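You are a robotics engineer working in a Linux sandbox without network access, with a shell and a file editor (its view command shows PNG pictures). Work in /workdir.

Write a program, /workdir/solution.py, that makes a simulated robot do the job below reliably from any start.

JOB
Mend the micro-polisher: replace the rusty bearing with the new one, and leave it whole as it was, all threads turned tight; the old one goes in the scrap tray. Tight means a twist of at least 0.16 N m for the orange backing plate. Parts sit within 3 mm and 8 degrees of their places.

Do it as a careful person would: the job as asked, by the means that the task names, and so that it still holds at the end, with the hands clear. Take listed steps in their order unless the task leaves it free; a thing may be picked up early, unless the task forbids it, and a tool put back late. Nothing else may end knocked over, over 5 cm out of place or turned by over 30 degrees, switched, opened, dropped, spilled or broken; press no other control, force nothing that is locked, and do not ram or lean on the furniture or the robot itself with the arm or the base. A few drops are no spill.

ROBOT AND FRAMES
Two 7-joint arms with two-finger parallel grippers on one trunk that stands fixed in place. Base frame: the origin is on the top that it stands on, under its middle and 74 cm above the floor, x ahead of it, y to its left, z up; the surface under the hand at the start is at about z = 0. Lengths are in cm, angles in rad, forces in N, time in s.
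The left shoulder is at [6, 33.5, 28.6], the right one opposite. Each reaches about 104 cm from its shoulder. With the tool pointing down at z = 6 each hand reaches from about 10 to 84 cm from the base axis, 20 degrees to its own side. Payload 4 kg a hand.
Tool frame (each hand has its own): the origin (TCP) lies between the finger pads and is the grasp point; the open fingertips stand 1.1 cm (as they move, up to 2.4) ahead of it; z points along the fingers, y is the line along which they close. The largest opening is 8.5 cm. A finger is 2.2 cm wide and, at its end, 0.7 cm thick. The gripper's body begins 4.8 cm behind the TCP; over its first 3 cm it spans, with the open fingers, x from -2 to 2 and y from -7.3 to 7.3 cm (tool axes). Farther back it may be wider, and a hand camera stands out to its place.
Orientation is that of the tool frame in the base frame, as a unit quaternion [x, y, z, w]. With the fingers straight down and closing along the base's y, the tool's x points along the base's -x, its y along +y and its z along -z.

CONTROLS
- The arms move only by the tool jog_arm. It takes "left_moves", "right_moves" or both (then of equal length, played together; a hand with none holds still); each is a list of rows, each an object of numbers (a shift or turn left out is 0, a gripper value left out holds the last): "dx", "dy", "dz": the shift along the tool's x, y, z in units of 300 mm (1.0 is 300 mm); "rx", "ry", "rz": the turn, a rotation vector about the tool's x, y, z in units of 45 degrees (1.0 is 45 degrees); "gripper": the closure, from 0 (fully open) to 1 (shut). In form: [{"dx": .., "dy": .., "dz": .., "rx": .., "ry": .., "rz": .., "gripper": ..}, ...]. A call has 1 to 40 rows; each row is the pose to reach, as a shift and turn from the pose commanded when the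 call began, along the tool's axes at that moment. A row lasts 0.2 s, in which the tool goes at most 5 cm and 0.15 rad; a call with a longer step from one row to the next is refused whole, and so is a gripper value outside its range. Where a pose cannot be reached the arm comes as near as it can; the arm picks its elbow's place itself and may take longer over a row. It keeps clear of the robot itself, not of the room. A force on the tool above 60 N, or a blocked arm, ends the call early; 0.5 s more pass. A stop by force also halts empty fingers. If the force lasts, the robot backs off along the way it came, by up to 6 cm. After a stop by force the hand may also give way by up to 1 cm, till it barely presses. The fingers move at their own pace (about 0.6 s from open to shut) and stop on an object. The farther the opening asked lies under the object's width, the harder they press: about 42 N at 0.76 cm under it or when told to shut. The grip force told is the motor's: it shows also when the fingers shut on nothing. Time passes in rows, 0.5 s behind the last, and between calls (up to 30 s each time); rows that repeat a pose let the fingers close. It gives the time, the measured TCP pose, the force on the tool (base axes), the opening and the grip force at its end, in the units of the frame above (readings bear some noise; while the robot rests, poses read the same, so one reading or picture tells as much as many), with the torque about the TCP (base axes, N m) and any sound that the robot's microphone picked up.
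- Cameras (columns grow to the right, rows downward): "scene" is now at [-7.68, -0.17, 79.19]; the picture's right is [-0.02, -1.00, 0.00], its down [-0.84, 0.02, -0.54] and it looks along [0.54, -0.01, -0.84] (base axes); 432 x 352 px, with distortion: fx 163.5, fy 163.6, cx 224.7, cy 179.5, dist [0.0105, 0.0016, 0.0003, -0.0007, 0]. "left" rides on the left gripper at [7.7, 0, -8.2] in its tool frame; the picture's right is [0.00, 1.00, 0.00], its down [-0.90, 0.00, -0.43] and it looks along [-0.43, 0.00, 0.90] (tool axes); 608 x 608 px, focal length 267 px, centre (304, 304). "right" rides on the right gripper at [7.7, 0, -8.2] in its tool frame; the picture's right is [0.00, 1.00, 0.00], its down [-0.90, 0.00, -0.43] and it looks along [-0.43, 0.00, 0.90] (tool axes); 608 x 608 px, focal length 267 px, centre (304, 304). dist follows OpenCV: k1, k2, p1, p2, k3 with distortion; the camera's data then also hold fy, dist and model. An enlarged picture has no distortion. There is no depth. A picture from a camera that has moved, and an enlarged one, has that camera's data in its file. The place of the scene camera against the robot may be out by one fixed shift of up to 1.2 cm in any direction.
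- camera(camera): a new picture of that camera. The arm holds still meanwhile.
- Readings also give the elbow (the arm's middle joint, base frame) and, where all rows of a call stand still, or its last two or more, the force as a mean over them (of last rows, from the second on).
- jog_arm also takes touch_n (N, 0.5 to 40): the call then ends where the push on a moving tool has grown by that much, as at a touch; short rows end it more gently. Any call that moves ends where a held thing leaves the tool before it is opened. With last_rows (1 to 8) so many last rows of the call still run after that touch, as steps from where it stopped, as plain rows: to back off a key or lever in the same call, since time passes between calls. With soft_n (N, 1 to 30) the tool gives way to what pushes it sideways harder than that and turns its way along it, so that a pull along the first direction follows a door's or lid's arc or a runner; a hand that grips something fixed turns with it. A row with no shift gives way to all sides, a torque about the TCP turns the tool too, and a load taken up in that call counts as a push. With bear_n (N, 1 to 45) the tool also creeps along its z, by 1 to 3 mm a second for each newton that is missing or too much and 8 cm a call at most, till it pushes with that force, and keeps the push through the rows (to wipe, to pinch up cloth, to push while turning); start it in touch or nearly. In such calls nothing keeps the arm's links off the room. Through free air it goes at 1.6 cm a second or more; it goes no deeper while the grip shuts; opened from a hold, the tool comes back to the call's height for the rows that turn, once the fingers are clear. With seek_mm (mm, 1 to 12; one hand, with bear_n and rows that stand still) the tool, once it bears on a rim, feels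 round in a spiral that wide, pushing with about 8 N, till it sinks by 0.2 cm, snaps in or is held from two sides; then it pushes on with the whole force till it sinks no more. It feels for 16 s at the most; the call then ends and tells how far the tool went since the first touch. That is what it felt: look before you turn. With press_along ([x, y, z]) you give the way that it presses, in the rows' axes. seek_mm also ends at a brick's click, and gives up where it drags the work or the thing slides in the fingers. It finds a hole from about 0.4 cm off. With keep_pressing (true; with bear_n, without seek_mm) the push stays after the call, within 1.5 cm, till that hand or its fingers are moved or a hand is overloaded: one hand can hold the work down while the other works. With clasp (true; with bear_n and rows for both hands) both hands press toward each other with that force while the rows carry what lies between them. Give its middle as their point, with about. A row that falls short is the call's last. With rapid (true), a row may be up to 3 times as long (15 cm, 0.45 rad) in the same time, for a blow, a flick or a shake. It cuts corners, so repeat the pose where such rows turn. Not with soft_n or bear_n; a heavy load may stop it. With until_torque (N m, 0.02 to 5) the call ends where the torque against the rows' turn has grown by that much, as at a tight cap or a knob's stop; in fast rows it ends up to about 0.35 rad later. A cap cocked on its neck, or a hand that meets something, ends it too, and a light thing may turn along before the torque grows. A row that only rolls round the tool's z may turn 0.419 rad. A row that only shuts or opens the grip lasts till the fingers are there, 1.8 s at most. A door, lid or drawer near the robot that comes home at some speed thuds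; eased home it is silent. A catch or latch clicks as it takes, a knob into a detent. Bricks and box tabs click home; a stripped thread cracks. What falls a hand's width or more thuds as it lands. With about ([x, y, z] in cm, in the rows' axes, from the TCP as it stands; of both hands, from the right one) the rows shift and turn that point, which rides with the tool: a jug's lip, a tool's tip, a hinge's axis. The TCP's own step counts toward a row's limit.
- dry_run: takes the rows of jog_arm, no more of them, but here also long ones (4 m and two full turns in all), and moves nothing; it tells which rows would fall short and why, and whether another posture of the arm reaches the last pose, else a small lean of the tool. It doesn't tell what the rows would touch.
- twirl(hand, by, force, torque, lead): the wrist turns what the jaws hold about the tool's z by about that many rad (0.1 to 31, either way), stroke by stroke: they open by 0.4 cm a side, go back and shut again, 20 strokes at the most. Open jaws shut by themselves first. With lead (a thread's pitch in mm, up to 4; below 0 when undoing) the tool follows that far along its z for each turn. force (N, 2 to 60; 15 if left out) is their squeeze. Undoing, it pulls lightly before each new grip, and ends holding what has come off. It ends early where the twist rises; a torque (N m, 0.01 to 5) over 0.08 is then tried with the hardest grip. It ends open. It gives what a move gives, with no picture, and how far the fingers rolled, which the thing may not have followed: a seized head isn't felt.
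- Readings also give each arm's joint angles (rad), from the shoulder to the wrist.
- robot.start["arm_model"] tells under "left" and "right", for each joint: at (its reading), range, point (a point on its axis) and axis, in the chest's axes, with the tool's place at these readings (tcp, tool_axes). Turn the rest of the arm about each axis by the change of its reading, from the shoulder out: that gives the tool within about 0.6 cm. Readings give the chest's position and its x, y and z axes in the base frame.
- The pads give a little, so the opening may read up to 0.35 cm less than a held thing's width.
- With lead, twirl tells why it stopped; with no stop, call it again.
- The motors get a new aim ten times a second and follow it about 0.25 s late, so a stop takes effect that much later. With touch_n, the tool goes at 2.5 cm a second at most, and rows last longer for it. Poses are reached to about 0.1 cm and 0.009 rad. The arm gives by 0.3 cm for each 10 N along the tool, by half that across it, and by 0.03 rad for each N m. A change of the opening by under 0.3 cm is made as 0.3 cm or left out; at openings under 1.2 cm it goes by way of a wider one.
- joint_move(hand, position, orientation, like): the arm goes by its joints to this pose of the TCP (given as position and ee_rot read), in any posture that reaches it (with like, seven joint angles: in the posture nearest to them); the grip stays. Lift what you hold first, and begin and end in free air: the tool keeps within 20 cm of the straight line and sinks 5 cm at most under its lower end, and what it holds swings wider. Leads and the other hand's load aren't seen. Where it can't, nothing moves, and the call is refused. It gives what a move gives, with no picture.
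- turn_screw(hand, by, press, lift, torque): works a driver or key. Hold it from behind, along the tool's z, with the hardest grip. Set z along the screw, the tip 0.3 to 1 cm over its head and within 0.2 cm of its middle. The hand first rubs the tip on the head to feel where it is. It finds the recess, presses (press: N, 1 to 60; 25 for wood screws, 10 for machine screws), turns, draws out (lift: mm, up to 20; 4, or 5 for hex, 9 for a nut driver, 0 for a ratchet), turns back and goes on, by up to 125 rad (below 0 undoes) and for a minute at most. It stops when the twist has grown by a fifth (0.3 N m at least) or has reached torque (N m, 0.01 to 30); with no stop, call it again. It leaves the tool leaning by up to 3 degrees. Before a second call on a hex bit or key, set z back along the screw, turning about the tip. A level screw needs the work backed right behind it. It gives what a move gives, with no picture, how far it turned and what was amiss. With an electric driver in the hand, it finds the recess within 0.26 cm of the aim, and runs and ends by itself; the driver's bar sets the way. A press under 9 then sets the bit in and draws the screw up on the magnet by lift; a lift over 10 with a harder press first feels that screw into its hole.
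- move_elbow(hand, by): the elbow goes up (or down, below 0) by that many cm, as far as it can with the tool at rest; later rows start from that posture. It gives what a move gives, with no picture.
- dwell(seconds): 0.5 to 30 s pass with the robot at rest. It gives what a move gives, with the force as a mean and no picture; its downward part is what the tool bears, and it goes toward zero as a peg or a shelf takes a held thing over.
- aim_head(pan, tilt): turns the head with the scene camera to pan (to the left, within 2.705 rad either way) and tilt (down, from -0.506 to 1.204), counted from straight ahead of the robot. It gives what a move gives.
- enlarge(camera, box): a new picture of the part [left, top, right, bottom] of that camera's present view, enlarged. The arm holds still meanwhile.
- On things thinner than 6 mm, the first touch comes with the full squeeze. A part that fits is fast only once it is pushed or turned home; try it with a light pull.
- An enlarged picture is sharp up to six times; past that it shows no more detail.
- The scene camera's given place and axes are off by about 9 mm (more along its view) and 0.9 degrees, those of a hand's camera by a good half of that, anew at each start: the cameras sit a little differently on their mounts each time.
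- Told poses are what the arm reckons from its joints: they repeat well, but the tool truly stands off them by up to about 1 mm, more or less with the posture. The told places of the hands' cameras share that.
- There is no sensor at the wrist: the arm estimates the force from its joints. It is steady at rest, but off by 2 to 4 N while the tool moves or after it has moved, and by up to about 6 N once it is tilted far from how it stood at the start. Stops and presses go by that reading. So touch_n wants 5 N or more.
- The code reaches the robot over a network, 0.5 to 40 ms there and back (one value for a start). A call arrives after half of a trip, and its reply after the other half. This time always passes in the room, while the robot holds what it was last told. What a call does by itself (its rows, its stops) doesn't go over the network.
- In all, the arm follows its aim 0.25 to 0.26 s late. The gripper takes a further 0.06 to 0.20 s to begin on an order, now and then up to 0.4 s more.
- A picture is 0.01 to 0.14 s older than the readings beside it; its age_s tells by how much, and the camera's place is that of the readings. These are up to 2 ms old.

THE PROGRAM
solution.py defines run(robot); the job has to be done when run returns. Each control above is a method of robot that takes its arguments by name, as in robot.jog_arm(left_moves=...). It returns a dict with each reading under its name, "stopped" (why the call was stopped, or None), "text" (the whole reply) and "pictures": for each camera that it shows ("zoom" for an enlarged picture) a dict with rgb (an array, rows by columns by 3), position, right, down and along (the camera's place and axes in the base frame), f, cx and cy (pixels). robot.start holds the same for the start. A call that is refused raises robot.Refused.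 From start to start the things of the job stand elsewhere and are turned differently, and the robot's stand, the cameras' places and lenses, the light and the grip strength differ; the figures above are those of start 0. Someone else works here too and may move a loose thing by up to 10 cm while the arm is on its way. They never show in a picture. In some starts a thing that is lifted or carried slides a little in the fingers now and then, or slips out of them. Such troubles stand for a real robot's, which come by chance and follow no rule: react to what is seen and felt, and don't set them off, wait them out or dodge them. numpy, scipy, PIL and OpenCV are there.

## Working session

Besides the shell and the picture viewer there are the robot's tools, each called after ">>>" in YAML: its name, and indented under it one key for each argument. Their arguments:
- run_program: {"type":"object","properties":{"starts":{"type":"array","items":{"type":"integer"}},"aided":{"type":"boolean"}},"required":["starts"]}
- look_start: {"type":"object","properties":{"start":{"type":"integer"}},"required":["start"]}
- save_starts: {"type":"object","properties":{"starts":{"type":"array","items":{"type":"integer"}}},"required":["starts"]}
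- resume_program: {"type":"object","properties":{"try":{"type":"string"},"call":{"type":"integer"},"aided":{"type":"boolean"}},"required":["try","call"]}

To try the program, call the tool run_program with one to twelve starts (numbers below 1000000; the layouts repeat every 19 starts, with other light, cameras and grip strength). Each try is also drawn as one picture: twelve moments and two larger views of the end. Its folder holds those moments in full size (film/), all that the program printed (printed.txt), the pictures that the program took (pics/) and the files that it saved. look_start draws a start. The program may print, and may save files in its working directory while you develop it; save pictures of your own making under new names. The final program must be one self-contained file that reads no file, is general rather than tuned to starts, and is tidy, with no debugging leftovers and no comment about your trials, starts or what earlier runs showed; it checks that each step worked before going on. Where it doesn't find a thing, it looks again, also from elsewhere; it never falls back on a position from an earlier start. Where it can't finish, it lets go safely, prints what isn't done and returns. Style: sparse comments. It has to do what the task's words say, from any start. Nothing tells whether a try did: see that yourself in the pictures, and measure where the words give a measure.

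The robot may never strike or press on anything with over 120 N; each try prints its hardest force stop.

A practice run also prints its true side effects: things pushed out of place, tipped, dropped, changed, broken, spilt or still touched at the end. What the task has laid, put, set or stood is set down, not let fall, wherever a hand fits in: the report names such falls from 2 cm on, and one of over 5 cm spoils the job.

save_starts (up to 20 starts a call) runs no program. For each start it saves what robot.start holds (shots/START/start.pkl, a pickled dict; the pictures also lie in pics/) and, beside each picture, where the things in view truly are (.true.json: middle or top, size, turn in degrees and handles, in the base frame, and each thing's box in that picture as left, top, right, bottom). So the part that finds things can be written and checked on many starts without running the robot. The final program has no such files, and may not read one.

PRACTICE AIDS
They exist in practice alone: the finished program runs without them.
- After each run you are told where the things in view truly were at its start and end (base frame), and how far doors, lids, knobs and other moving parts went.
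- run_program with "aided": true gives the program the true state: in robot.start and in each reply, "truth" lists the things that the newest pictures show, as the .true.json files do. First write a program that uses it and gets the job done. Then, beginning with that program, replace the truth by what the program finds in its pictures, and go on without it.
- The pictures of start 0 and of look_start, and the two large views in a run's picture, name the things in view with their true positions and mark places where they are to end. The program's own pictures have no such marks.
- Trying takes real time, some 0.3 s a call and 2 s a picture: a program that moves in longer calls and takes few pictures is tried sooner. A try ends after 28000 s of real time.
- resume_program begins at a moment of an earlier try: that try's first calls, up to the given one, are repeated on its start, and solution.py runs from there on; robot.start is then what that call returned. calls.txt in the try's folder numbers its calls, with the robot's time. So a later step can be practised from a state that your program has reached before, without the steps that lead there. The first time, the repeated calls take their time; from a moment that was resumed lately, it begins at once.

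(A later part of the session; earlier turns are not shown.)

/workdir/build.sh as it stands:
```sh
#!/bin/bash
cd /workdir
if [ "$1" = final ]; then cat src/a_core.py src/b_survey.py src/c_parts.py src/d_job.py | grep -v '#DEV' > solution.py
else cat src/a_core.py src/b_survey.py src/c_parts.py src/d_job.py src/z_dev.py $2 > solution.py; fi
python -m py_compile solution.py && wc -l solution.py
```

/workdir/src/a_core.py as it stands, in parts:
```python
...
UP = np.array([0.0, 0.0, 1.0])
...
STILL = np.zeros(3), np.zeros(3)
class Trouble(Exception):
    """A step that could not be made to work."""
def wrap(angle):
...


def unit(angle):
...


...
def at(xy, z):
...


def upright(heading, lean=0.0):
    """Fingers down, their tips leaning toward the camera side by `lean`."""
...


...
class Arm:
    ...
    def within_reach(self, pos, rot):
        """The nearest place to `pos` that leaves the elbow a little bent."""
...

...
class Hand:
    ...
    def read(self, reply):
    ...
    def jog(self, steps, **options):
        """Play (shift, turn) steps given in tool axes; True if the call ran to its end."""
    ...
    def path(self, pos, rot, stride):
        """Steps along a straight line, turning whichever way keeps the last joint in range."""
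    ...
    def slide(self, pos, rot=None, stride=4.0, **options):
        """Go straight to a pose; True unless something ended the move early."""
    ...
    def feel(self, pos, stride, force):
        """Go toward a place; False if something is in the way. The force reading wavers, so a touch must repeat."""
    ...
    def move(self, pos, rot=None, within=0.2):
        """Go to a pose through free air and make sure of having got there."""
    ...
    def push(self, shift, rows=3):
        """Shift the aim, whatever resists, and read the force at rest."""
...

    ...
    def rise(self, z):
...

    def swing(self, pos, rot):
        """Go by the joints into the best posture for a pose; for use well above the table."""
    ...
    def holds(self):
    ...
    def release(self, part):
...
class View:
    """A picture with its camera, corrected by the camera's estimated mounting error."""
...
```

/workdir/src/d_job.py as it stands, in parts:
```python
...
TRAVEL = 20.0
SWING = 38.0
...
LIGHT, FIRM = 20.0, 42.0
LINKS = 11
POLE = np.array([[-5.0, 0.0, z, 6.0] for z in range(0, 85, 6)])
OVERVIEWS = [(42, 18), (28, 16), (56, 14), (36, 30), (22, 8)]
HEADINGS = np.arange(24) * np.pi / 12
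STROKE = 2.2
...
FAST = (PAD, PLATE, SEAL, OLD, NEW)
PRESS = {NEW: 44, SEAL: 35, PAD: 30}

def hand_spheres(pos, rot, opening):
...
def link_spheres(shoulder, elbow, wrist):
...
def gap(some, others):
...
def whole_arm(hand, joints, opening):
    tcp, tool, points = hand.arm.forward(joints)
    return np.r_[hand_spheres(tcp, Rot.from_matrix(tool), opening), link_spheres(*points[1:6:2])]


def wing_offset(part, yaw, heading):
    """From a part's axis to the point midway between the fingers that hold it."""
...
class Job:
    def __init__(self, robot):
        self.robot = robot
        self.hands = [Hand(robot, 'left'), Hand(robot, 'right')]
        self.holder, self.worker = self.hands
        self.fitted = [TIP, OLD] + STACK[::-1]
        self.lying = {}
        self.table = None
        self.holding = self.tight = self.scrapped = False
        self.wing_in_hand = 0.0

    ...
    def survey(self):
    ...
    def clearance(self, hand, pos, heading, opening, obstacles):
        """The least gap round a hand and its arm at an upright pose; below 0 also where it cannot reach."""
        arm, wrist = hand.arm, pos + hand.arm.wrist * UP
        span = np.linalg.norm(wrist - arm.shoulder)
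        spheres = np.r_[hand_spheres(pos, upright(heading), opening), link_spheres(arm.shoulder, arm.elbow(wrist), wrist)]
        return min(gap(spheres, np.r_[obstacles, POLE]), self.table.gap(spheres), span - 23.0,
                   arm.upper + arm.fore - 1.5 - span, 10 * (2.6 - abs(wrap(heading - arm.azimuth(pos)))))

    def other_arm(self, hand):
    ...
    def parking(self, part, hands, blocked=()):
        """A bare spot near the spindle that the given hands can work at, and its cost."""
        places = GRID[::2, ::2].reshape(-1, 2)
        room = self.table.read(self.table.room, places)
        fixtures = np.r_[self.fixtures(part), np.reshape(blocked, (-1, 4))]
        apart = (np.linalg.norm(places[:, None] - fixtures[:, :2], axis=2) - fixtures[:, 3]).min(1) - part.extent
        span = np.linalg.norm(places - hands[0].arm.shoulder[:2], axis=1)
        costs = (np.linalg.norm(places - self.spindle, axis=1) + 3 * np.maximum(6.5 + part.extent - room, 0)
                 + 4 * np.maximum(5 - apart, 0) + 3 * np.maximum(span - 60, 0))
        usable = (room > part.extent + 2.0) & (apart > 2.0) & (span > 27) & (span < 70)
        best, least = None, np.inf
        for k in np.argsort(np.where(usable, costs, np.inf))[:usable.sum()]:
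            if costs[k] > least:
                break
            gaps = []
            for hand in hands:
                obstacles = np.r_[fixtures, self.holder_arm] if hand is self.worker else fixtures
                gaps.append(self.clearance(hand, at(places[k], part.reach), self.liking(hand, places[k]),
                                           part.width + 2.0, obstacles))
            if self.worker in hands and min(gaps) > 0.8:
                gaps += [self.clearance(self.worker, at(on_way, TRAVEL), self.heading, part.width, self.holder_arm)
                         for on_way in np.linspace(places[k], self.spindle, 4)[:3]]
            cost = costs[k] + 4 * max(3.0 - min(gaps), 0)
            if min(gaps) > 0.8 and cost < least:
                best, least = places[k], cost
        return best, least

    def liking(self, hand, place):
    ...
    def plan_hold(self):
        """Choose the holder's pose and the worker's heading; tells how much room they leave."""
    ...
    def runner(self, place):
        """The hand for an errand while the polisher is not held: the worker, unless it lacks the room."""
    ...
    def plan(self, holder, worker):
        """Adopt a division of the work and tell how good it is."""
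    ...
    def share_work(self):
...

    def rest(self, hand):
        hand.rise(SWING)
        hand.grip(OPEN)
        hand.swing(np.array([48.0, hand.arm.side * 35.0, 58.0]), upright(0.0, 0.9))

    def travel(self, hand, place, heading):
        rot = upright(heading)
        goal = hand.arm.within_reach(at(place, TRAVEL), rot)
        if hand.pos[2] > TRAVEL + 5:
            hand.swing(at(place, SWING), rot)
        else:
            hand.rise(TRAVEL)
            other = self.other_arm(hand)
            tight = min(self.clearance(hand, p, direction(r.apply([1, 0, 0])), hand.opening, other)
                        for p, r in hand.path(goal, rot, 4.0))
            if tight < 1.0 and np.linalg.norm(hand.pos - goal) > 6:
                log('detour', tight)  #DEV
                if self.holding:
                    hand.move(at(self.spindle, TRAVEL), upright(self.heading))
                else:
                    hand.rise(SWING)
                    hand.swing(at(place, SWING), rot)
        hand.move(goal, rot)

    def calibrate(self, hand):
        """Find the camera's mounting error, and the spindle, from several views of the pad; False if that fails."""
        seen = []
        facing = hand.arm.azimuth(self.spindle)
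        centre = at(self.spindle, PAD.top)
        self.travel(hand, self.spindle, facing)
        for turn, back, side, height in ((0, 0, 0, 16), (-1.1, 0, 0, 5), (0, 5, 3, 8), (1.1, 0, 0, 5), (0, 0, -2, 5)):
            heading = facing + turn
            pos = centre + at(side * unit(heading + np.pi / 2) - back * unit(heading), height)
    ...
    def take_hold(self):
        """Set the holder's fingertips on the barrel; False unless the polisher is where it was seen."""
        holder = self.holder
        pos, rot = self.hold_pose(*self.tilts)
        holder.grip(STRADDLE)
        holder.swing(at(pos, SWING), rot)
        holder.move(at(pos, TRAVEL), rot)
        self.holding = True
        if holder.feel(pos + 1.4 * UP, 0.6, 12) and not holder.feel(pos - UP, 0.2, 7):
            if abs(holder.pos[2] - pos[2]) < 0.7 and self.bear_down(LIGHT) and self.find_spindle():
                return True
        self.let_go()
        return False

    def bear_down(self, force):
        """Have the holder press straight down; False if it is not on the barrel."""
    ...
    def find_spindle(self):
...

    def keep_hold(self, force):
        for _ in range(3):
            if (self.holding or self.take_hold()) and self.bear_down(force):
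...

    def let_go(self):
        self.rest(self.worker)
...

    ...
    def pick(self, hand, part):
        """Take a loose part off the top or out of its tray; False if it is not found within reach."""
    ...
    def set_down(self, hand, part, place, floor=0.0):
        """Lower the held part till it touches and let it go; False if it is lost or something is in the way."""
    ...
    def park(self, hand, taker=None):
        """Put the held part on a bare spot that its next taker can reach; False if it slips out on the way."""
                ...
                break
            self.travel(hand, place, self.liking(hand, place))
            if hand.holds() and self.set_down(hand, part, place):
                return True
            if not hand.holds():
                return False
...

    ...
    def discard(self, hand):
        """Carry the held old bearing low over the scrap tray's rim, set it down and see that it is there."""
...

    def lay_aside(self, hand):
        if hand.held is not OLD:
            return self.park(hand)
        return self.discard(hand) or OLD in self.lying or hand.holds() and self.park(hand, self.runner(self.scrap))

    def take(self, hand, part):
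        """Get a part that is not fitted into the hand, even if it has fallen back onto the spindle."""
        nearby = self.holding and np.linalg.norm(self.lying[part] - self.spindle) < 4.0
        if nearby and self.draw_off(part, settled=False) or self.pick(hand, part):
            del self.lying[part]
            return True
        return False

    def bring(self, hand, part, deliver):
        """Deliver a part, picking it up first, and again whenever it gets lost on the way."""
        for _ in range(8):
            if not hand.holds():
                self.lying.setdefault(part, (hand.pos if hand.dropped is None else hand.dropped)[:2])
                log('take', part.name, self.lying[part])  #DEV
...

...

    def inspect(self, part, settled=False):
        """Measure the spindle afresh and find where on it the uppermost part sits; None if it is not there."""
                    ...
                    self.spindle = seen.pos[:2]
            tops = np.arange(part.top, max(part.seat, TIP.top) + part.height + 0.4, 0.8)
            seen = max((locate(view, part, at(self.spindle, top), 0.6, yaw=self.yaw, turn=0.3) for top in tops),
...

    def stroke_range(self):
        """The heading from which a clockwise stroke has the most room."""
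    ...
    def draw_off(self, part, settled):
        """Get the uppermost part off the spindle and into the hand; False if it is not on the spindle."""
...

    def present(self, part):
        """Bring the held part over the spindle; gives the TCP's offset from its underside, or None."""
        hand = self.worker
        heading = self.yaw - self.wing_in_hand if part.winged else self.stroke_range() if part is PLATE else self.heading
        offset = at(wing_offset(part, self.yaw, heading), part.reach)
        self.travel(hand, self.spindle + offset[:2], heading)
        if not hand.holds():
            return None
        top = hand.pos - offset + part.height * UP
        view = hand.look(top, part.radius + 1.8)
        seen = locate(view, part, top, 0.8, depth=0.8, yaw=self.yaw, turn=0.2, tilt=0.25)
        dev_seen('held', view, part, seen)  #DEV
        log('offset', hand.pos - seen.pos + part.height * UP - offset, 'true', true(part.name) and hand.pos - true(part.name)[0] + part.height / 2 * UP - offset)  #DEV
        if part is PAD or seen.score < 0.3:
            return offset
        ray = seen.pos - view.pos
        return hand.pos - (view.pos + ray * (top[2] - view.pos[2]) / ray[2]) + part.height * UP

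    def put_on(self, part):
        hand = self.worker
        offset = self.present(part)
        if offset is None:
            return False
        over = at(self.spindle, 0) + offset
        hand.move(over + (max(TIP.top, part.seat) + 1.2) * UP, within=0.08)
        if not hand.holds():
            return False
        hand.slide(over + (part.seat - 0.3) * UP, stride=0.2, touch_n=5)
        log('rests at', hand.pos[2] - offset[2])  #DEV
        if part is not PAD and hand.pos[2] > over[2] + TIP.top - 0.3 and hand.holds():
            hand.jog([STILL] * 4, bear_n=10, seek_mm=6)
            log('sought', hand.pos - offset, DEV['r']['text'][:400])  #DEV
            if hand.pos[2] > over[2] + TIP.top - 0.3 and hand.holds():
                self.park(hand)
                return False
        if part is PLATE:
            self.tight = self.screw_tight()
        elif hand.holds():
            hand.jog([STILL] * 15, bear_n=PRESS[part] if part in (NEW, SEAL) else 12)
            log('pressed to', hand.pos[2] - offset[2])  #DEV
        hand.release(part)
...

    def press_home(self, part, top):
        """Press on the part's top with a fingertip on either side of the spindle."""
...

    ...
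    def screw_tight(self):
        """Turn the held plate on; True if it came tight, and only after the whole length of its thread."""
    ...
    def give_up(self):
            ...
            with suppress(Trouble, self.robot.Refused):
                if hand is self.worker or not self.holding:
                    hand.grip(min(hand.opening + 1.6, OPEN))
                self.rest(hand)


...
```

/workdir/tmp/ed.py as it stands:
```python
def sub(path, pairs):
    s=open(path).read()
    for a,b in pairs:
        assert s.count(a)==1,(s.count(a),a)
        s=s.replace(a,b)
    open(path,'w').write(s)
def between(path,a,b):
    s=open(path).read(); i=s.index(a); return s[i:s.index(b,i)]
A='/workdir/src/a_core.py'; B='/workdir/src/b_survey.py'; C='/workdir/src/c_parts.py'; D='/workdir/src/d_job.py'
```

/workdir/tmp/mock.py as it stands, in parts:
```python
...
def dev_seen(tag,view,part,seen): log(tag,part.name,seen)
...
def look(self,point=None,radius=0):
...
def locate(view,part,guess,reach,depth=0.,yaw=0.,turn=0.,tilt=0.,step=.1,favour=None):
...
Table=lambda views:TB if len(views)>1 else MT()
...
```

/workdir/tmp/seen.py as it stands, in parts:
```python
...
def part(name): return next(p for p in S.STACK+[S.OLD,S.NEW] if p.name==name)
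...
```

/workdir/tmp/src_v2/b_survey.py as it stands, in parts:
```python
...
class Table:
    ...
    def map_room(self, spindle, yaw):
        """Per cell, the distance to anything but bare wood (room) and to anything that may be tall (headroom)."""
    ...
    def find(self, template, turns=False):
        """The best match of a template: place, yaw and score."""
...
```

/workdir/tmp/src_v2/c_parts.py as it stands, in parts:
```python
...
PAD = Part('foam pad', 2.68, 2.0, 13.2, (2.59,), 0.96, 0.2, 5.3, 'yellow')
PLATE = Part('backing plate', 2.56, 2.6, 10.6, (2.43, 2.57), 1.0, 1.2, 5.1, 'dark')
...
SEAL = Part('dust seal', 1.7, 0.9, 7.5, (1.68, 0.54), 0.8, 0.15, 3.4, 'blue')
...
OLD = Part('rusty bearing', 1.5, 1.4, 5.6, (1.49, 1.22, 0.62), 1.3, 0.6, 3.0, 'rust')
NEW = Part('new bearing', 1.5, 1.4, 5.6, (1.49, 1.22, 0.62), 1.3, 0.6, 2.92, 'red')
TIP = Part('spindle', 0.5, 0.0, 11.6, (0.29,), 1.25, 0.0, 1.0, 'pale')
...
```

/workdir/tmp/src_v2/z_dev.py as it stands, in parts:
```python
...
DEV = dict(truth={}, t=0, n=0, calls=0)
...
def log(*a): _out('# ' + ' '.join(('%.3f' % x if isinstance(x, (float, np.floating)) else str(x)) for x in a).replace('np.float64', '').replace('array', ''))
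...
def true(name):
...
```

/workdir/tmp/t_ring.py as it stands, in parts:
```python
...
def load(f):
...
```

```bash
cd /workdir && cp -r src tmp/src_v3 && cat > tmp/e1.py <<'E'
exec(open('/workdir/tmp/ed.py').read())
sub(D,[
("""POLE = np.array([[-5.0, 0.0, z, 6.0] for z in range(0, 85, 6)])
""","""POLE = np.array([[-5.0, 0.0, z, 6.0] for z in range(0, 85, 6)])
ELBOW_ROOM = 4.0
"""),
("PRESS = {NEW: 44, SEAL: 35, PAD: 30}","PRESS = {NEW: 44, SEAL: 42, PAD: 30}"),
("""    return np.r_[hand_spheres(tcp, Rot.from_matrix(tool), opening), link_spheres(*points[1:6:2])]
""","""    base = [[*hand.arm.shoulder[:2], z, 8.5] for z in (6, 14, 22, 30)]
    return np.r_[hand_spheres(tcp, Rot.from_matrix(tool), opening), link_spheres(*points[1:6:2]), base]
"""),
("""                obstacles = np.r_[fixtures, self.holder_arm] if hand is self.worker else fixtures
""","""                obstacles = np.r_[fixtures, shunned if hand is self.worker else self.other_arm(hand)]
"""),
("""                gaps += [self.clearance(self.worker, at(on_way, TRAVEL), self.heading, part.width, self.holder_arm)
""","""                gaps += [self.clearance(self.worker, at(on_way, TRAVEL), self.heading, part.width, shunned)
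"""),
("""        best, least = None, np.inf
        for k in np.argsort""","""        best, least, shunned = None, np.inf, self.holder_arm + [0, 0, 0, 1.5]
        for k in np.argsort"""),
(between(D,"    def travel(self","    def calibrate(self"),
'''    def room_along(self, hand, stops):
        """The least gap on a way through upright poses, each a position and a heading."""
        other, azimuth, gaps = self.other_arm(hand), hand.arm.azimuth, []
        stops = [np.r_[pos, wrap(heading - azimuth(pos))] for pos, heading in [(hand.pos, hand.heading)] + stops]
        for start, end in zip(stops, stops[1:]):
            gaps += [self.clearance(hand, pose[:3], azimuth(pose) + pose[3], hand.opening, other)
                     for pose in np.linspace(start, end, 9)[1:]]
        return min(gaps)

    def travel(self, hand, place, heading):
        """Go to an upright pose above a place, by the way that keeps best clear of the other arm."""
        rot = upright(heading)
        goal = hand.arm.within_reach(at(place, TRAVEL), rot)
        hand.rise(TRAVEL)
        far = np.linalg.norm(hand.pos - goal) > 6
        if hand.pos[2] > TRAVEL + 5 or far and not self.holding and self.room_along(hand, [(goal, heading)]) < 1.0:
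            hand.rise(SWING)
            hand.swing(at(place, SWING), rot)
        elif far and self.holding:
            enough = min(self.clearance(hand, goal, heading, hand.opening, self.other_arm(hand)), ELBOW_ROOM)
            detours = [[]] + [[(at(self.spindle + ahead * unit(self.yaw), TRAVEL), self.heading)] for ahead in (0, 7, 14)]
            rooms = [min(self.room_along(hand, stops + [(goal, heading)]), enough) - 0.3 * k
                     for k, stops in enumerate(detours)]
            log('route', enough, np.array(rooms))  #DEV
            for pos, facing in detours[np.argmax(rooms)]:
                hand.move(pos, upright(facing), within=0.5)
        hand.move(goal, rot)

'''),
("""            if abs(holder.pos[2] - pos[2]) < 0.7 and self.bear_down(LIGHT) and self.find_spindle():
                return True
""","""            if abs(holder.pos[2] - pos[2]) < 0.7 and self.bear_down(LIGHT) and self.find_spindle():
                self.anchor = self.spindle
                return True
"""),
(between(D,"    def keep_hold(self","    def let_go(self"),
'''    def find_anew(self):
        """Let the polisher go and measure how it lies now."""
        self.let_go()
        self.survey()
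        self.plan_hold()
        self.find_spindle()
        self.rest(self.worker)

    def keep_hold(self, force):
        for _ in range(3):
            if (self.holding or self.take_hold()) and self.bear_down(force):
                return
            self.find_anew()
        raise Trouble('the polisher could not be held down')

'''),
("""            self.travel(hand, place, self.liking(hand, place))
            if hand.holds() and self.set_down(hand, part, place):
                return True
""","""            with suppress(Trouble):
                self.travel(hand, place, self.liking(hand, place))
                if hand.holds() and self.set_down(hand, part, place):
                    return True
"""),
(between(D,"    def lay_aside(self","    def bring(self"),
'''    def lay_aside(self, hand):
        if hand.held is not OLD:
            return self.park(hand)
        with suppress(Trouble):
            self.discard(hand)
        return self.scrapped or OLD in self.lying or hand.holds() and self.park(hand, self.runner(self.scrap))

    def take(self, hand, part):
        """Get a part that is not fitted into the hand, even if it has fallen back onto the spindle."""
        nearby = self.holding and np.linalg.norm(self.lying[part] - self.spindle) < 4.0
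        if not (nearby and self.draw_off(part, settled=False)):
            with suppress(Trouble):
                self.pick(hand, part)
        if hand.holds():
            del self.lying[part]
        return hand.holds()

'''),
(between(D,"    def inspect(self","            tops = np.arange"),
'''    def measure_spindle(self, view, mark):
        """Take the spindle's place from its tip or from a part that sits on it; False if that is not seen."""
        seen = locate(view, mark, at(self.spindle, mark.top), 3.0, step=0.07)
        log('mark', mark.name, seen)  #DEV
        if seen.score > 0.4:
            self.spindle = seen.pos[:2]
        return seen.score > 0.4

    def inspect(self, part, settled=False):
        """Measure the spindle afresh and find where on it the uppermost part sits; None if it is not there."""
        hand = self.worker
        mark = TIP if part.top <= TIP.top else part if settled else None
        for lift in (3.5, 6.0):
            hand.move(at(self.spindle, max(part.top, TIP.top) + lift))
            view = hand.look(at(self.spindle, max(part.top, 9.5)), 3.5)
            if mark:
                self.measure_spindle(view, mark)
'''),
(between(D,"    def present(self","    def press_home(self"),
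'''    def present(self, part):
        """Hold the part up beside the spindle and measure both; gives the TCP's offset from its underside, or None."""
        hand, mark = self.worker, PLATE if part is PAD else TIP
        heading = self.yaw - self.wing_in_hand if part.winged else self.stroke_range() if part is PLATE else self.heading
        offset = at(wing_offset(part, self.yaw, heading), part.reach)
        self.travel(hand, self.spindle + offset[:2] - (1.0 + mark.radius) * unit(heading), heading)
        found = self.measure_spindle(hand.look(at(self.spindle, mark.top), mark.radius + 2.5), mark)
        if not hand.holds():
            return None
        if not found or np.linalg.norm(self.spindle - self.anchor) > (0.6 if part.winged else 2.5):
            self.park(hand)
            self.find_anew()
            self.keep_hold(LIGHT)
            return None
        top = hand.pos - offset + part.height * UP
        view = hand.look(top, part.radius + 1.8)
        seen = locate(view, part, top, 0.8, depth=0.8, yaw=self.yaw, turn=0.2, tilt=0.25)
        dev_seen('held', view, part, seen)  #DEV
        log('offset', hand.pos - seen.pos + part.height * UP - offset, 'true', true(part.name) and hand.pos - true(part.name)[0] + part.height / 2 * UP - offset)  #DEV
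        if part is PAD or seen.score < 0.3:
            return offset
        if not 0.25 < top[2] - seen.pos[2] < 0.6:  # one view tells depth poorly: believe only a plain slide
            ray = seen.pos - view.pos
            seen.pos = view.pos + ray * (top[2] - view.pos[2]) / ray[2]
        return hand.pos - seen.pos + part.height * UP

    def thread_on(self, part, over):
        """Lower the held part onto the spindle; False if its hole does not find the tip."""
        hand = self.worker
        hand.slide(over + (part.seat - 0.3) * UP, stride=0.2, touch_n=5)
        log('rests at', hand.pos[2] - over[2])  #DEV
        for options in ({'bear_n': 24}, {'bear_n': 10, 'seek_mm': 4}):
            if part is not PAD and hand.pos[2] > over[2] + TIP.top - 0.3 and hand.holds() and self.bear_down(FIRM):
                hand.jog([STILL] * 4, **options)
                log('sought', options, hand.pos - over)  #DEV
        on_axis = np.linalg.norm(hand.pos[:2] - over[:2]) < 0.5
        return part is PAD or on_axis and hand.pos[2] < over[2] + TIP.top - 0.3

    def put_on(self, part):
        hand = self.worker
        offset = self.present(part)
        if offset is None:
            return False
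        over = at(self.spindle, 0) + offset
        hand.move(over + (max(TIP.top, part.seat) + 1.2) * UP, within=0.08)
        if not hand.holds():
            return False
        if not self.thread_on(part, over) and hand.holds():
            hand.push(2.5 * UP, 8)
            if hand.holds():
                self.park(hand)
            return False
        if part is PLATE:
            self.tight = self.screw_tight()
        elif hand.holds():
            hand.jog([STILL] * 15, bear_n=PRESS[part] if part in (NEW, SEAL) else 12)
            log('pressed to', hand.pos[2] - offset[2])  #DEV
        hand.release(part)
        return True

'''),
("        self.table = None\n","        self.table = self.anchor = None\n"),
])
E
python tmp/e1.py && ./build.sh dev && for l in 14 18 0 1; do timeout 280 python tmp/mock.py $l 1 & if (( l==18 )); then wait; fi; done; wait; grep -h "route" tmp/mock_14_1.log | head -30
```

```text
1381 solution.py
18 1 OK t 753 calls 495 moves 0 slips 0 []
14 1 OK t 747 calls 495 moves 0 slips 0 []
0 1 OK t 715 calls 469 moves 0 slips 0 []
1 1 OK t 760 calls 499 moves 0 slips 0 []
# route 4.000 [4.  3.7 3.4 3.1]
# route 3.409 [3.41 3.11 2.81 2.51]
# route 4.000 [4.  3.7 3.4 3.1]
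# route 3.536 [3.54 3.24 2.94 2.64]
# route 4.000 [4.  3.7 3.4 3.1]
# route 4.000 [4.  3.7 3.4 3.1]
# route 4.000 [4.  3.7 3.4 3.1]
# route 4.000 [3.84 3.54 3.4  3.1 ]
# route 4.000 [4.  3.7 3.4 3.1]
# route 4.000 [4.  3.7 3.4 3.1]
# route 4.000 [4.  3.7 3.4 3.1]
# route 3.880 [3.88 3.58 3.28 2.98]
# route 4.000 [3.44 3.14 3.4  3.1 ]
# route 4.000 [4.   2.38 3.4  3.1 ]
# route 4.000 [4.  3.7 3.4 3.1]
# route 4.000 [4.   3.35 3.4  3.1 ]
# route 4.000 [4.  3.7 3.4 3.1]
# route 4.000 [4.  3.7 3.4 3.1]
# route 4.000 [4.  3.7 3.4 3.1]
# route 4.000 [3.61 3.37 3.4  3.1 ]
# route 4.000 [4.  3.7 3.4 3.1]
# route 4.000 [4.  3.7 3.4 3.1]
# route 4.000 [4.  3.7 3.4 3.1]
# route 4.000 [4.   2.99 3.4  3.1 ]
# route 4.000 [4.  3.7 3.4 3.1]
# route 4.000 [4.   2.94 3.4  3.1 ]
# route 4.000 [4.  3.7 3.4 3.1]
```

```bash
cd /workdir && cat > tmp/e2.py <<'E'
exec(open('/workdir/tmp/ed.py').read())
sub(D,[
("""    def rest(self, hand):
        hand.rise(SWING)
""","""    def rest(self, hand):
        \"\"\"Draw a hand back; what it still holds is first lowered onto whatever lies beneath.\"\"\"
        if hand.holds():
            hand.feel(at(hand.pos, hand.held.reach - 0.3), 0.5, 7)
            self.lying[hand.held] = hand.pos[:2]
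            hand.release(hand.held)
        hand.rise(SWING)
"""),
("""        self.travel(hand, self.spindle + offset[:2] - (1.0 + mark.radius) * unit(heading), heading)
        found = self.measure_spindle(hand.look(at(self.spindle, mark.top), mark.radius + 2.5), mark)
        if not hand.holds():
""","""        for back in (1.0, 3.0):
            self.travel(hand, self.spindle + offset[:2] - (back + mark.radius) * unit(heading), heading)
            found = self.measure_spindle(hand.look(at(self.spindle, mark.top), mark.radius + 2.5), mark)
            if found:
                break
        if not hand.holds():
"""),
("hand.jog([STILL] * 4, **options)","hand.jog([STILL] * 6, **options)"),
("""            self.tight = self.screw_tight()
""","""            self.tight = hand.holds() and self.screw_tight()
"""),
("""                if hand is self.worker or not self.holding:
                    hand.grip""","""                if not hand.holds() and (hand is self.worker or not self.holding):
                    hand.grip"""),
])
E
python tmp/e2.py && ./build.sh dev && cat > tmp/t_route.py <<'E'
import sys,pickle,glob,numpy as np
sys.path.insert(0,'/workdir'); import solution as S
S.log=lambda *a:print(*a)
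class R: pass
r=R(); r.start=pickle.load(open('shots/14/start.pkl','rb'))
j=S.Job(r); P,_=pickle.load(open(glob.glob('runs/01[56]_start14/survey.pkl')[0],'rb'))
j.table=S.Table([S.View(p,np.zeros(6)) for p in P]); j.spindle,j.yaw=np.array([46.31,-13.58]),-1.07; j.table.map_room(j.spindle,j.yaw)
j.holder.joints=np.array([0.346, 0.717, -0.538, 2.103, -0.698, -0.229, -1.983]); j.holder.opening=2.4; j.heading=.49; j.holding=True
w=j.worker; w.pos=np.array([22.93,-10.9,20]); w.rot=S.upright(.49); w.aim=w.pos,w.rot; w.opening=4.96
w.move=lambda p,r,**k:print('move',p)
j.travel(w,np.array([64.15,-7.2]),.52)
E
python tmp/t_route.py; (for l in 2 3 4 7 8 10; do timeout 280 python tmp/mock.py $l 2 0.2 0.1; done > tmp/m1.txt 2>&1 &  for l in 11 12 13 15 16 17; do timeout 280 python tmp/mock.py $l 2 0.2 0.1; done > tmp/m2.txt 2>&1; wait); cat tmp/m1.txt tmp/m2.txt
```

```text
1389 solution.py
route 4.0 [1.37 3.7  3.4  3.1 ]
move [ 46.31 -13.58  20.  ]
move [64.15 -7.2  20.  ]
2 2 OK t 786 calls 531 moves 3 slips 1 [('reach', 'right', array([ 11.5, -10.3,   7. ]), np.float64(1.5)), ('reach', 'right', array([ 11.5, -10.2,   4.4]), np.float64(2.0)), ('reach', 'right', array([ 11.5, -10.2,   3.4]), np.float64(2.2)), ('reach', 'right', array([ 11.5, -10.2,   3.4]), np.float64(2.2))]
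Stopped: the backing plate could not be brought to its place. Not done: take off the backing plate; take off the spacer; take off the counterweight; take off the dust seal; take off the bearing cover; take off the rusty bearing; fit the new bearing; fit the bearing cover; fit the dust seal; fit the counterweight; fit the spacer; fit the backing plate; fit the foam pad; leave the rusty bearing in the scrap tray, hands clear.
3 2 FAIL t 365 calls 250 moves 0 slips 1 []
4 2 OK t 812 calls 564 moves 2 slips 2 []
7 2 OK t 889 calls 618 moves 4 slips 0 []
8 2 OK t 761 calls 516 moves 2 slips 1 []
Stopped: the backing plate could not be brought to its place. Not done: take off the backing plate; take off the spacer; take off the counterweight; take off the dust seal; take off the bearing cover; take off the rusty bearing; fit the new bearing; fit the bearing cover; fit the dust seal; fit the counterweight; fit the spacer; fit the backing plate; fit the foam pad; leave the rusty bearing in the scrap tray, hands clear.
10 2 FAIL t 368 calls 257 moves 0 slips 1 [('reach', 'right', array([ 25.4, -21. ,   8.6]), np.float64(1.4))]
Stopped: there is no room to put the bearing cover down. Not done: take off the bearing cover; take off the rusty bearing; fit the new bearing; fit the bearing cover; fit the dust seal; fit the counterweight; fit the spacer; fit the backing plate; fit the foam pad; leave the rusty bearing in the scrap tray, hands clear.
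11 2 FAIL t 344 calls 217 moves 0 slips 0 []
Stopped: the spacer could not be brought to its place. Not done: take off the spacer; take off the counterweight; take off the dust seal; take off the bearing cover; take off the rusty bearing; fit the new bearing; fit the bearing cover; fit the dust seal; fit the counterweight; fit the spacer; fit the backing plate; fit the foam pad; leave the rusty bearing in the scrap tray, hands clear.
12 2 FAIL t 335 calls 228 moves 0 slips 1 []
13 2 OK t 752 calls 499 moves 1 slips 1 []
15 2 OK t 762 calls 510 moves 1 slips 0 []
16 2 OK t 851 calls 577 moves 3 slips 2 []
17 2 OK t 761 calls 515 moves 1 slips 2 []
```

```bash
cd /workdir && for l in 3 10 12; do echo == $l; grep -n -A14 "MOCK slip" tmp/mock_${l}_2.log | cut -c1-140 | sed 's/el \[[^]]*\] //' | head -24; done; grep "plan" tmp/mock_11_2.log; grep -A1 "^# ===" tmp/mock_11_2.log | tail -3 | cut -c1-150
```

```text
== 3
170:# MOCK slip backing plate
171- 155 r 253 n6 -> [38.77  7.85 20.  ] h1.01 j7 0.13 F[0. 0. 0.] T0.00 op 0.00/0 the held thing left the tool | z7.47 F40
172- 156 r 255 n5 -> [41.16  2.53 20.  ] h0.42 j7 -0.35 F[0. 0. 0.] T0.00 op 0.00/0  | z7.47 F40
173- 157 r 256 n6 -> [20.  6. 20.] h0.42 j7 -0.79 F[0. 0. 0.] T0.00 op 0.00/0  | z7.47 F40
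174- 158 r 257 n3 -> [20.  6. 20.] h0.42 j7 -0.79 F[0. 0. 0.] T0.00 op 0.00/0  | z7.47 F40
175-# take backing plate [38.77  7.85]
176- 159 l 258 n3 -> [34.14 18.33  7.47] h1.99 j7 1.98 F[ 0.   0.  39.7] T0.00 op 2.40/0 
177-# route 4.000 [4.  3.7 3.4 1.9]
178- 160 r 260 n5 -> [38.29  8.91 20.  ] h0.42 j7 -0.48 F[0. 0. 0.] T0.00 op 0.00/0  | z7.47 F40
179- 161 r 261 n1 -> [38.29  8.91 16.7 ] h0.42 j7 -0.48 F[0. 0. 0.] T0.00 op 0.00/0  | z7.47 F40
180-# inspect backing plate [38.1   9.43 14.11] yaw -65.8 tilt 0.0 sc 0.24
181- 163 r 261 n1 -> [38.29  8.91 19.2 ] h0.42 j7 -0.48 F[0. 0. 0.] T0.00 op 0.00/0  | z7.47 F40
182-# inspect backing plate [38.33  8.82 14.28] yaw -65.8 tilt 0.0 sc 0.18
183- 165 r 262 grip 7.1 -> [38.29  8.91 19.2 ] h0.42 j7 -0.48 F[0. 0. 0.] T0.00 op 7.10/0  | z7.47 F40
184- 166 r 263 n1 -> [38.29  8.91 20.  ] h0.42 j7 -0.48 F[0. 0. 0.] T0.00 op 7.10/0  | z7.47 F40
== 10
170:# MOCK slip backing plate
171- 155 r 252 n13 -> [25.31  7.18 20.  ] h1.20 j7 0.09 F[0. 0. 0.] T0.00 op 0.00/0 the held thing left the tool | z7.55 F4
172- 156 r 255 n12 -> [20. -3. 20.] h-0.38 j7 -1.51 F[0. 0. 0.] T0.00 op 0.00/0  | z7.55 F40
173- 157 r 256 n3 -> [20. -3. 20.] h-0.38 j7 -1.51 F[0. 0. 0.] T0.00 op 0.00/0  | z7.55 F40
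174-# take backing plate [25.31  7.18]
175- 158 l 257 n3 -> [29.27 16.67  7.55] h1.19 j7 0.90 F[ 0.   0.  39.7] T0.00 op 2.40/0 
176-# route 4.000 [4.  3.7 3.4 3.1]
177- 159 r 258 n4 -> [25.75  8.03 20.  ] h-0.38 j7 -1.49 F[0. 0. 0.] T0.00 op 0.00/0  | z7.55 F40
178- 160 r 259 n1 -> [25.75  8.03 16.7 ] h-0.38 j7 -1.49 F[0. 0. 0.] T0.00 op 0.00/0  | z7.55 F40
179-# inspect backing plate [25.89  8.34 14.59] yaw -112.0 tilt 0.0 sc 0.24
180- 162 r 259 n1 -> [25.75  8.03 19.2 ] h-0.38 j7 -1.49 F[0. 0. 0.] T0.00 op 0.00/0  | z7.55 F40
181-# inspect backing plate [25.59  7.56 13.89] yaw -112.0 tilt 0.0 sc 0.18
182- 164 r 260 grip 7.1 -> [25.75  8.03 19.2 ] h-0.38 j7 -1.49 F[0. 0. 0.] T0.00 op 7.10/0  | z7.55 F40
183- 165 r 261 n1 -> [25.75  8.03 20.  ] h-0.38 j7 -1.49 F[0. 0. 0.] T0.00 op 7.10/0  | z7.55 F40
184- 166 r 262 n1 -> [25.31  7.18 20.  ] h-0.26 j7 -1.37 F[0. 0. 0.] T0.00 op 7.10/0  | z7.55 F40
== 12
159:# MOCK slip spacer
160- 142 l 232 n5 -> [46.29  8.25 20.  ] h-0.73 j7 -0.20 F[0. 0. 0.] T0.00 op 0.00/0 the held thing left the tool | z7.47 F17
161- 143 l 233 n3 -> [36. 13. 20.] h-0.73 j7 -0.16 F[0. 0. 0.] T0.00 op 0.00/0  | z7.47 F17
162- 144 l 234 n3 -> [36. 13. 20.] h-0.73 j7 -0.16 F[0. 0. 0.] T0.00 op 0.00/0  | z7.47 F17
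163-# take spacer [46.29  8.25]
164- 145 l 235 grip 4.2 -> [36. 13. 20.] h-0.73 j7 -0.16 F[0. 0. 0.] T0.00 op 4.20/0  | z7.47 F17
165-# route 4.000 [4.   1.48 3.4  3.1 ]
166- 146 l 236 n3 -> [46.29  8.25 20.  ] h-0.79 j7 -0.25 F[0. 0. 0.] T0.00 op 4.20/0  | z7.47 F17
167-# search spacer [44.98  6.14  1.  ] yaw 0.0 tilt 0.0 sc 0.60
168-# search spacer [44.95  6.16  1.  ] yaw 0.0 tilt 0.0 sc 0.60
169- 148 l 240 n15 -> [46.29  8.25 20.  ] h1.31 j7 1.85 F[0. 0. 0.] T0.00 op 4.20/0  | z7.47 F17
170-# search spacer [45.01  6.19  1.  ] yaw 0.0 tilt 0.0 sc 0.60
171-# search spacer [45.02  6.24  1.  ] yaw 0.0 tilt 0.0 sc 0.60
172-# route 4.000 [4.   3.68 3.4  3.1 ]
173- 150 l 242 n6 -> [51.73 -0.14 20.  ] h0.52 j7 1.14 F[0. 0. 0.] T0.00 op 4.20/0  | z7.47 F17
# plan left holds (0.45, 0.0) flaw 24.90 room -2.8 heading 1.190
# plan merit -77.947 ['rusty bearing']
# plan right holds (0.15, 0.0) flaw 24.90 room 4.7 heading -1.953
# plan merit -27.550 []
# plan right holds (0.15, 0.0) flaw 24.90 room 4.7 heading -1.953
# plan merit -27.550 []
--
# === take off the bearing cover
 194 r 304 n3 -> [38.21  7.69  7.47] h-0.38 j7 -1.08 el [ 26 -12  59] F[0. 0. 0.] T0.00 op 2.40/0 
```

```bash
cd /workdir && cat > tmp/e3.py <<'E'
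exec(open('/workdir/tmp/ed.py').read())
sub(D,[
("""    base = [[*hand.arm.shoulder[:2], z, 8.5] for z in (6, 14, 22, 30)]
    return np.r_[hand_spheres(tcp, Rot.from_matrix(tool), opening), link_spheres(*points[1:6:2]), base]
""","""    return np.r_[hand_spheres(tcp, Rot.from_matrix(tool), opening), link_spheres(*points[1:6:2])]
"""),
("""POLE = np.array([[-5.0, 0.0, z, 6.0] for z in range(0, 85, 6)])
""","""POLE = [[-5.0, 0.0, z, 6.0] for z in range(0, 85, 6)]
"""),
("""        return min(gap(spheres, np.r_[obstacles, POLE]), self.table""","""        other_base = [[*arm.shoulder[:2] * [1, -1], z, 8.5] for z in (6, 14, 22, 30)]
        return min(gap(spheres, np.r_[obstacles, POLE, other_base]), self.table"""),
])
E
python tmp/e3.py && ./build.sh dev && cat > tmp/t_plan.py <<'E'
import sys,pickle,glob,numpy as np
sys.path.insert(0,'/workdir'); import solution as S
S.log=lambda *a:None
class R: pass
for l in map(int,sys.argv[1:]):
    r=R(); r.start=pickle.load(open(f'shots/{l}/start.pkl','rb'))
    j=S.Job(r); P,_=pickle.load(open(glob.glob(f'runs/01[56]_start{l}/survey.pkl')[0],'rb'))
    j.table=T=S.Table([S.View(p,np.zeros(6)) for p in P]); j.spindle,j.yaw,_=T.find(S.BODY,True); T.map_room(j.spindle,j.yaw)
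    j.scrap=T.find(S.SCRAP_TRAY)[0]; j.lying[S.NEW]=T.find(S.PARTS_TRAY)[0]
    m=[j.plan(*p) for p in (j.hands,j.hands[::-1])]; j.share_work()
    print(l,j.holder.name,j.tilts,'merit',np.round(m,1),'sp',j.spindle.round(0),'yaw %.0f'%np.degrees(j.yaw),len(j.trial),' '.join('%s(%d,%d)'%(p.name.split()[-1][:3],*x) for p,x in j.trial.items()))
E
(python tmp/t_plan.py 0 1 2 3 4 7 8 10 > tmp/m1.txt 2>&1 & python tmp/t_plan.py 11 12 13 14 15 16 17 18 > tmp/m2.txt 2>&1; wait); cat tmp/m1.txt tmp/m2.txt
```

```text
1389 solution.py
0 right (0.45, 0.0) merit [-4.8  7.5] sp [45.  8.] yaw 41 7 bea(62,-4) pad(48,-7) pla(32,14) spa(52,1) cou(21,11) sea(67,21) cov(51,-14)
1 left (0.45, 0.0) merit [ 8.8 -8.8] sp [50. -8.] yaw -18 8 bea(65,-6) bea(52,2) pad(51,-19) pla(41,-22) spa(60,-20) cou(56,-28) sea(47,-30) cov(32,-26)
2 left (0.45, 0.0) merit [ 11.6 -70.8] sp [39.  1.] yaw -128 7 bea(18,6) pad(44,-9) pla(29,-7) spa(51,-3) cou(57,-9) sea(36,-10) cov(30,12)
3 left (0.15, 0.0) merit [  4.1 -10.1] sp [38.  9.] yaw -66 7 bea(37,-2) pad(27,-2) pla(20,6) spa(33,-8) cou(18,-7) sea(26,-11) cov(41,-8)
4 left (0.45, 0.0) merit [9.8 1. ] sp [ 40. -16.] yaw -33 8 bea(66,-7) bea(47,-9) pad(51,-19) pla(40,-28) spa(42,-2) cou(50,-29) sea(50,-1) cov(59,-25)
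7 left (0.45, 0.0) merit [10.   6.1] sp [ 37. -11.] yaw -34 8 bea(61,-6) bea(41,-2) pad(37,-23) pla(48,-16) spa(47,-7) cou(47,-26) sea(38,6) cov(48,3)
8 right (0.45, 0.0) merit [-2.5  9.3] sp [46.  7.] yaw 36 7 bea(62,-7) pad(48,-8) pla(34,15) spa(54,1) cou(52,16) sea(48,-1) cov(23,12)
10 left (0.45, 0.0) merit [  5.3 -92.2] sp [26.  8.] yaw -112 7 bea(30,-1) pad(11,15) pla(20,-3) spa(44,-16) cou(47,-24) sea(18,4) cov(11,-6)
11 right (0.45, 0.0) merit [-55.    8.5] sp [29. 12.] yaw 158 7 bea(13,5) pad(37,26) pla(26,1) spa(46,27) cou(54,30) sea(42,33) cov(34,34)
12 right (0.45, 0.0) merit [4.4 9. ] sp [46.  3.] yaw 18 7 bea(60,-4) pad(46,-9) pla(54,12) spa(46,13) cou(36,13) sea(58,6) cov(26,15)
13 right (0.45, 0.0) merit [-75.5  11.5] sp [33.  6.] yaw 142 7 bea(15,4) pad(30,17) pla(40,21) spa(29,-3) cou(50,18) sea(32,27) cov(47,28)
14 left (0.45, 0.0) merit [  8.8 -41.9] sp [ 46. -14.] yaw -62 8 bea(64,-7) bea(46,-25) pad(55,-23) pla(37,-26) spa(30,-19) cou(65,-22) sea(52,-31) cov(62,-31)
15 left (0.45, 0.0) merit [  9.4 -20.9] sp [44. -5.] yaw -42 8 bea(61,-6) bea(49,3) pad(43,-17) pla(32,-17) spa(51,-15) cou(46,11) sea(51,-23) cov(39,-26)
16 left (0.3, 0.0) merit [  0.9 -23.2] sp [38.  5.] yaw -68 7 bea(36,-6) pad(22,-1) pla(29,-6) spa(16,7) cou(8,11) sea(50,-28) cov(13,-7)
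17 right (0.45, 0.0) merit [-3.7 10.4] sp [45.  4.] yaw 45 7 bea(63,-2) pad(50,-7) pla(52,14) spa(43,14) cou(26,12) sea(54,6) cov(35,14)
18 left (0.3, -0.5) merit [  7.4 -61.7] sp [27. 12.] yaw -66 7 bea(36,9) pad(24,1) pla(35,0) spa(37,17) cou(11,12) sea(32,-9) cov(18,-4)
```

>>> run_program:
  starts: [33,37,29,24]

```text
start 33: the program ran to its end; ended at 1179 s after 706 calls; force stops 0; side effects: none; picture: runs/026_start33/film.png
truly, at the start (base frame, cm): micro-polisher middle [41.4, -4.8, 5.8], turned -61.0 degrees; new bearing middle [63.9, -6.7, 1.1], turned 20.0 degrees; bearing cover middle [46.1, -13.4, 6.8], turned -61.0 degrees; blue dust seal middle [46.1, -13.4, 8.0], turned -61.0 degrees; brass counterweight middle [46.3, -13.9, 9.0], turned -61.0 degrees; white spacer middle [46.1, -13.4, 10.0], turned -61.0 degrees; orange backing plate middle [46.1, -13.4, 11.9], turned -61.0 degrees; yellow foam pad middle [46.1, -13.4, 14.2], turned -61.0 degrees; scrap tray top [67.0, 8.8, 0.4], turned -3.0 degrees; polisher leaflet middle [43.0, 29.1, 13.3], turned 0.0 degrees; scrap tray middle [67.0, 8.8, 1.2], turned -3.0 degrees; teal parts tray middle [63.9, -6.7, 0.6], turned 20.0 degrees
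truly, at the end (base frame, cm): micro-polisher middle [41.7, -5.2, 5.8], turned -61.0 degrees; new bearing middle [46.4, -13.8, 6.3], turned 14.0 degrees; bearing cover middle [46.4, -13.8, 6.8], turned -41.0 degrees; blue dust seal middle [46.4, -13.8, 8.0], turned -61.0 degrees; brass counterweight middle [46.6, -14.2, 9.0], turned -60.0 degrees; white spacer middle [46.4, -13.8, 10.0], turned -49.0 degrees; orange backing plate middle [46.4, -13.8, 11.9], turned 38.0 degrees; yellow foam pad middle [46.5, -13.8, 14.3], turned -66.0 degrees; rusty bearing middle [52.1, 3.9, 0.7], turned -61.0 degrees; scrap tray top [67.0, 8.8, 0.4], turned -3.0 degrees; garage door section middle [51.1, 57.6, 42.7], turned to -0.0 degrees (shut 0.0, open 95.0)
truly, parts that move: garage door section turns from 0 (shut) to 95 (open) degrees: -0 at the start, -0 to -0 on the way, -0 at the end
Stopped: the foam pad could not be brought to its place. Not done: fit the foam pad; leave the rusty bearing in the scrap tray, hands clear.

start 37: the program ran to its end; ended at 1011 s after 574 calls; force stops 0; side effects: none; picture: runs/026_start37/film.png
truly, at the start (base frame, cm): micro-polisher middle [23.0, 20.6, 5.8], turned -66.0 degrees; new bearing middle [18.2, -15.9, 1.1], turned -102.0 degrees; bearing cover middle [27.0, 11.6, 6.8], turned -66.0 degrees; blue dust seal middle [27.0, 11.6, 8.0], turned -66.0 degrees; brass counterweight middle [27.2, 11.1, 9.0], turned -66.0 degrees; white spacer middle [27.0, 11.6, 10.0], turned -66.0 degrees; orange backing plate middle [27.0, 11.6, 11.9], turned -66.0 degrees; yellow foam pad middle [27.0, 11.6, 14.2], turned -66.0 degrees; scrap tray top [32.6, -24.3, 0.4], turned -90.0 degrees; polisher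 leaflet middle [55.7, 7.4, 13.3], turned -89.0 degrees; scrap tray middle [32.6, -24.3, 1.2], turned -90.0 degrees; teal parts tray middle [18.2, -15.9, 0.6], turned -102.0 degrees
truly, at the end (base frame, cm): micro-polisher middle [22.6, 20.3, 5.8], turned -67.0 degrees; new bearing middle [26.6, 11.3, 6.3], turned -19.0 degrees; bearing cover middle [26.6, 11.4, 6.8], turned -27.0 degrees; blue dust seal middle [26.6, 11.3, 8.0], turned -72.0 degrees; brass counterweight middle [26.8, 10.9, 9.0], turned -66.0 degrees; white spacer middle [26.5, 11.3, 10.0], turned -72.0 degrees; orange backing plate middle [26.5, 11.3, 11.9], turned -12.0 degrees; yellow foam pad middle [26.5, 11.3, 14.2], turned -54.0 degrees; rusty bearing middle [32.7, -24.5, 1.1], turned -61.0 degrees; scrap tray top [32.6, -24.3, 0.4], turned -90.0 degrees
truly, parts that move: garage door section turns from 0 (shut) to 95 (open) degrees: -0 at the start, -0 to -0 on the way, -0 at the end

start 29: the program ran to its end; ended at 923 s after 527 calls; force stops 0; side effects: none; picture: runs/026_start29/film.png
truly, at the start (base frame, cm): micro-polisher middle [29.0, 17.6, 5.8], turned -111.0 degrees; new bearing middle [14.0, -16.3, 1.1], turned -81.0 degrees; bearing cover middle [25.5, 8.5, 6.8], turned -111.0 degrees; blue dust seal middle [25.5, 8.5, 8.0], turned -111.0 degrees; brass counterweight middle [25.3, 8.0, 9.0], turned -111.0 degrees; orange backing plate middle [25.5, 8.5, 11.9], turned -111.0 degrees; yellow foam pad middle [25.5, 8.5, 14.2], turned -111.0 degrees; scrap tray top [28.7, -19.0, 0.4], turned -91.0 degrees; polisher leaflet middle [49.1, 12.6, 13.3], turned -89.0 degrees; scrap tray middle [28.7, -19.0, 1.2], turned -91.0 degrees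; teal parts tray middle [14.0, -16.3, 0.6], turned -81.0 degrees; garage door section middle [77.6, -1.1, 42.7], turned to -0.0 degrees (shut 0.0, open 95.0)
truly, at the end (base frame, cm): micro-polisher middle [29.1, 17.4, 5.8], turned -112.0 degrees; new bearing middle [25.5, 8.3, 6.3], turned -66.0 degrees; bearing cover middle [25.5, 8.2, 6.8], turned -103.0 degrees; blue dust seal middle [25.5, 8.3, 8.0], turned 151.0 degrees; brass counterweight middle [25.3, 7.9, 9.0], turned -112.0 degrees; orange backing plate middle [25.5, 8.3, 11.9], turned -55.0 degrees; yellow foam pad middle [25.5, 8.3, 14.2], turned -120.0 degrees; rusty bearing middle [28.4, -19.5, 1.1], turned -97.0 degrees; scrap tray top [28.7, -19.0, 0.4], turned -91.0 degrees
truly, parts that move: garage door section turns from 0 (shut) to 95 (open) degrees: -0 at the start, -0 to -0 on the way, 0 at the end; garage door section turns from 0 (shut) to 95 (open) degrees: 0 at the start, 0 to 0 on the way, 0 at the end; garage door section turns from 0 (shut) to 95 (open) degrees: -0 at the start, -0 to -0 on the way, -0 at the end

start 24: the program ran to its end; ended at 944 s after 556 calls; force stops 0; side effects: none; picture: runs/026_start24/film.png
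truly, at the start (base frame, cm): micro-polisher middle [39.1, -6.0, 5.8], turned -9.0 degrees; new bearing middle [62.4, -6.6, 1.1], turned 15.0 degrees; bearing cover middle [48.8, -7.4, 6.8], turned -9.0 degrees; blue dust seal middle [48.8, -7.4, 8.0], turned -9.0 degrees; brass counterweight middle [49.3, -7.5, 9.0], turned -9.0 degrees; white spacer middle [48.8, -7.4, 10.0], turned -9.0 degrees; orange backing plate middle [48.8, -7.4, 11.9], turned -9.0 degrees; yellow foam pad middle [48.8, -7.4, 14.2], turned -9.0 degrees; scrap tray top [67.8, 9.0, 0.4], turned -23.0 degrees; polisher leaflet middle [45.1, 29.6, 13.3], turned 4.0 degrees; teal parts tray middle [62.4, -6.6, 0.6], turned 15.0 degrees
truly, at the end (base frame, cm): micro-polisher middle [39.2, -6.4, 5.8], turned -9.0 degrees; bearing cover middle [48.9, -7.9, 6.8], turned 25.0 degrees; blue dust seal middle [48.9, -7.9, 8.0], turned -1.0 degrees; brass counterweight middle [49.4, -8.0, 9.0], turned -9.0 degrees; white spacer middle [48.9, -7.9, 10.0], turned -2.0 degrees; orange backing plate middle [48.9, -7.9, 11.9], turned 72.0 degrees; yellow foam pad middle [48.9, -7.9, 14.2], turned -1.0 degrees; rusty bearing middle [67.9, 9.1, 1.1], turned -13.0 degrees; scrap tray top [67.8, 9.0, 0.4], turned -23.0 degrees; garage door section middle [51.1, 57.6, 42.7], turned to -0.0 degrees (shut 0.0, open 95.0)
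truly, parts that move: garage door section turns from 0 (shut) to 95 (open) degrees: -0 at the start, -0 to -0 on the way, -0 at the end
```

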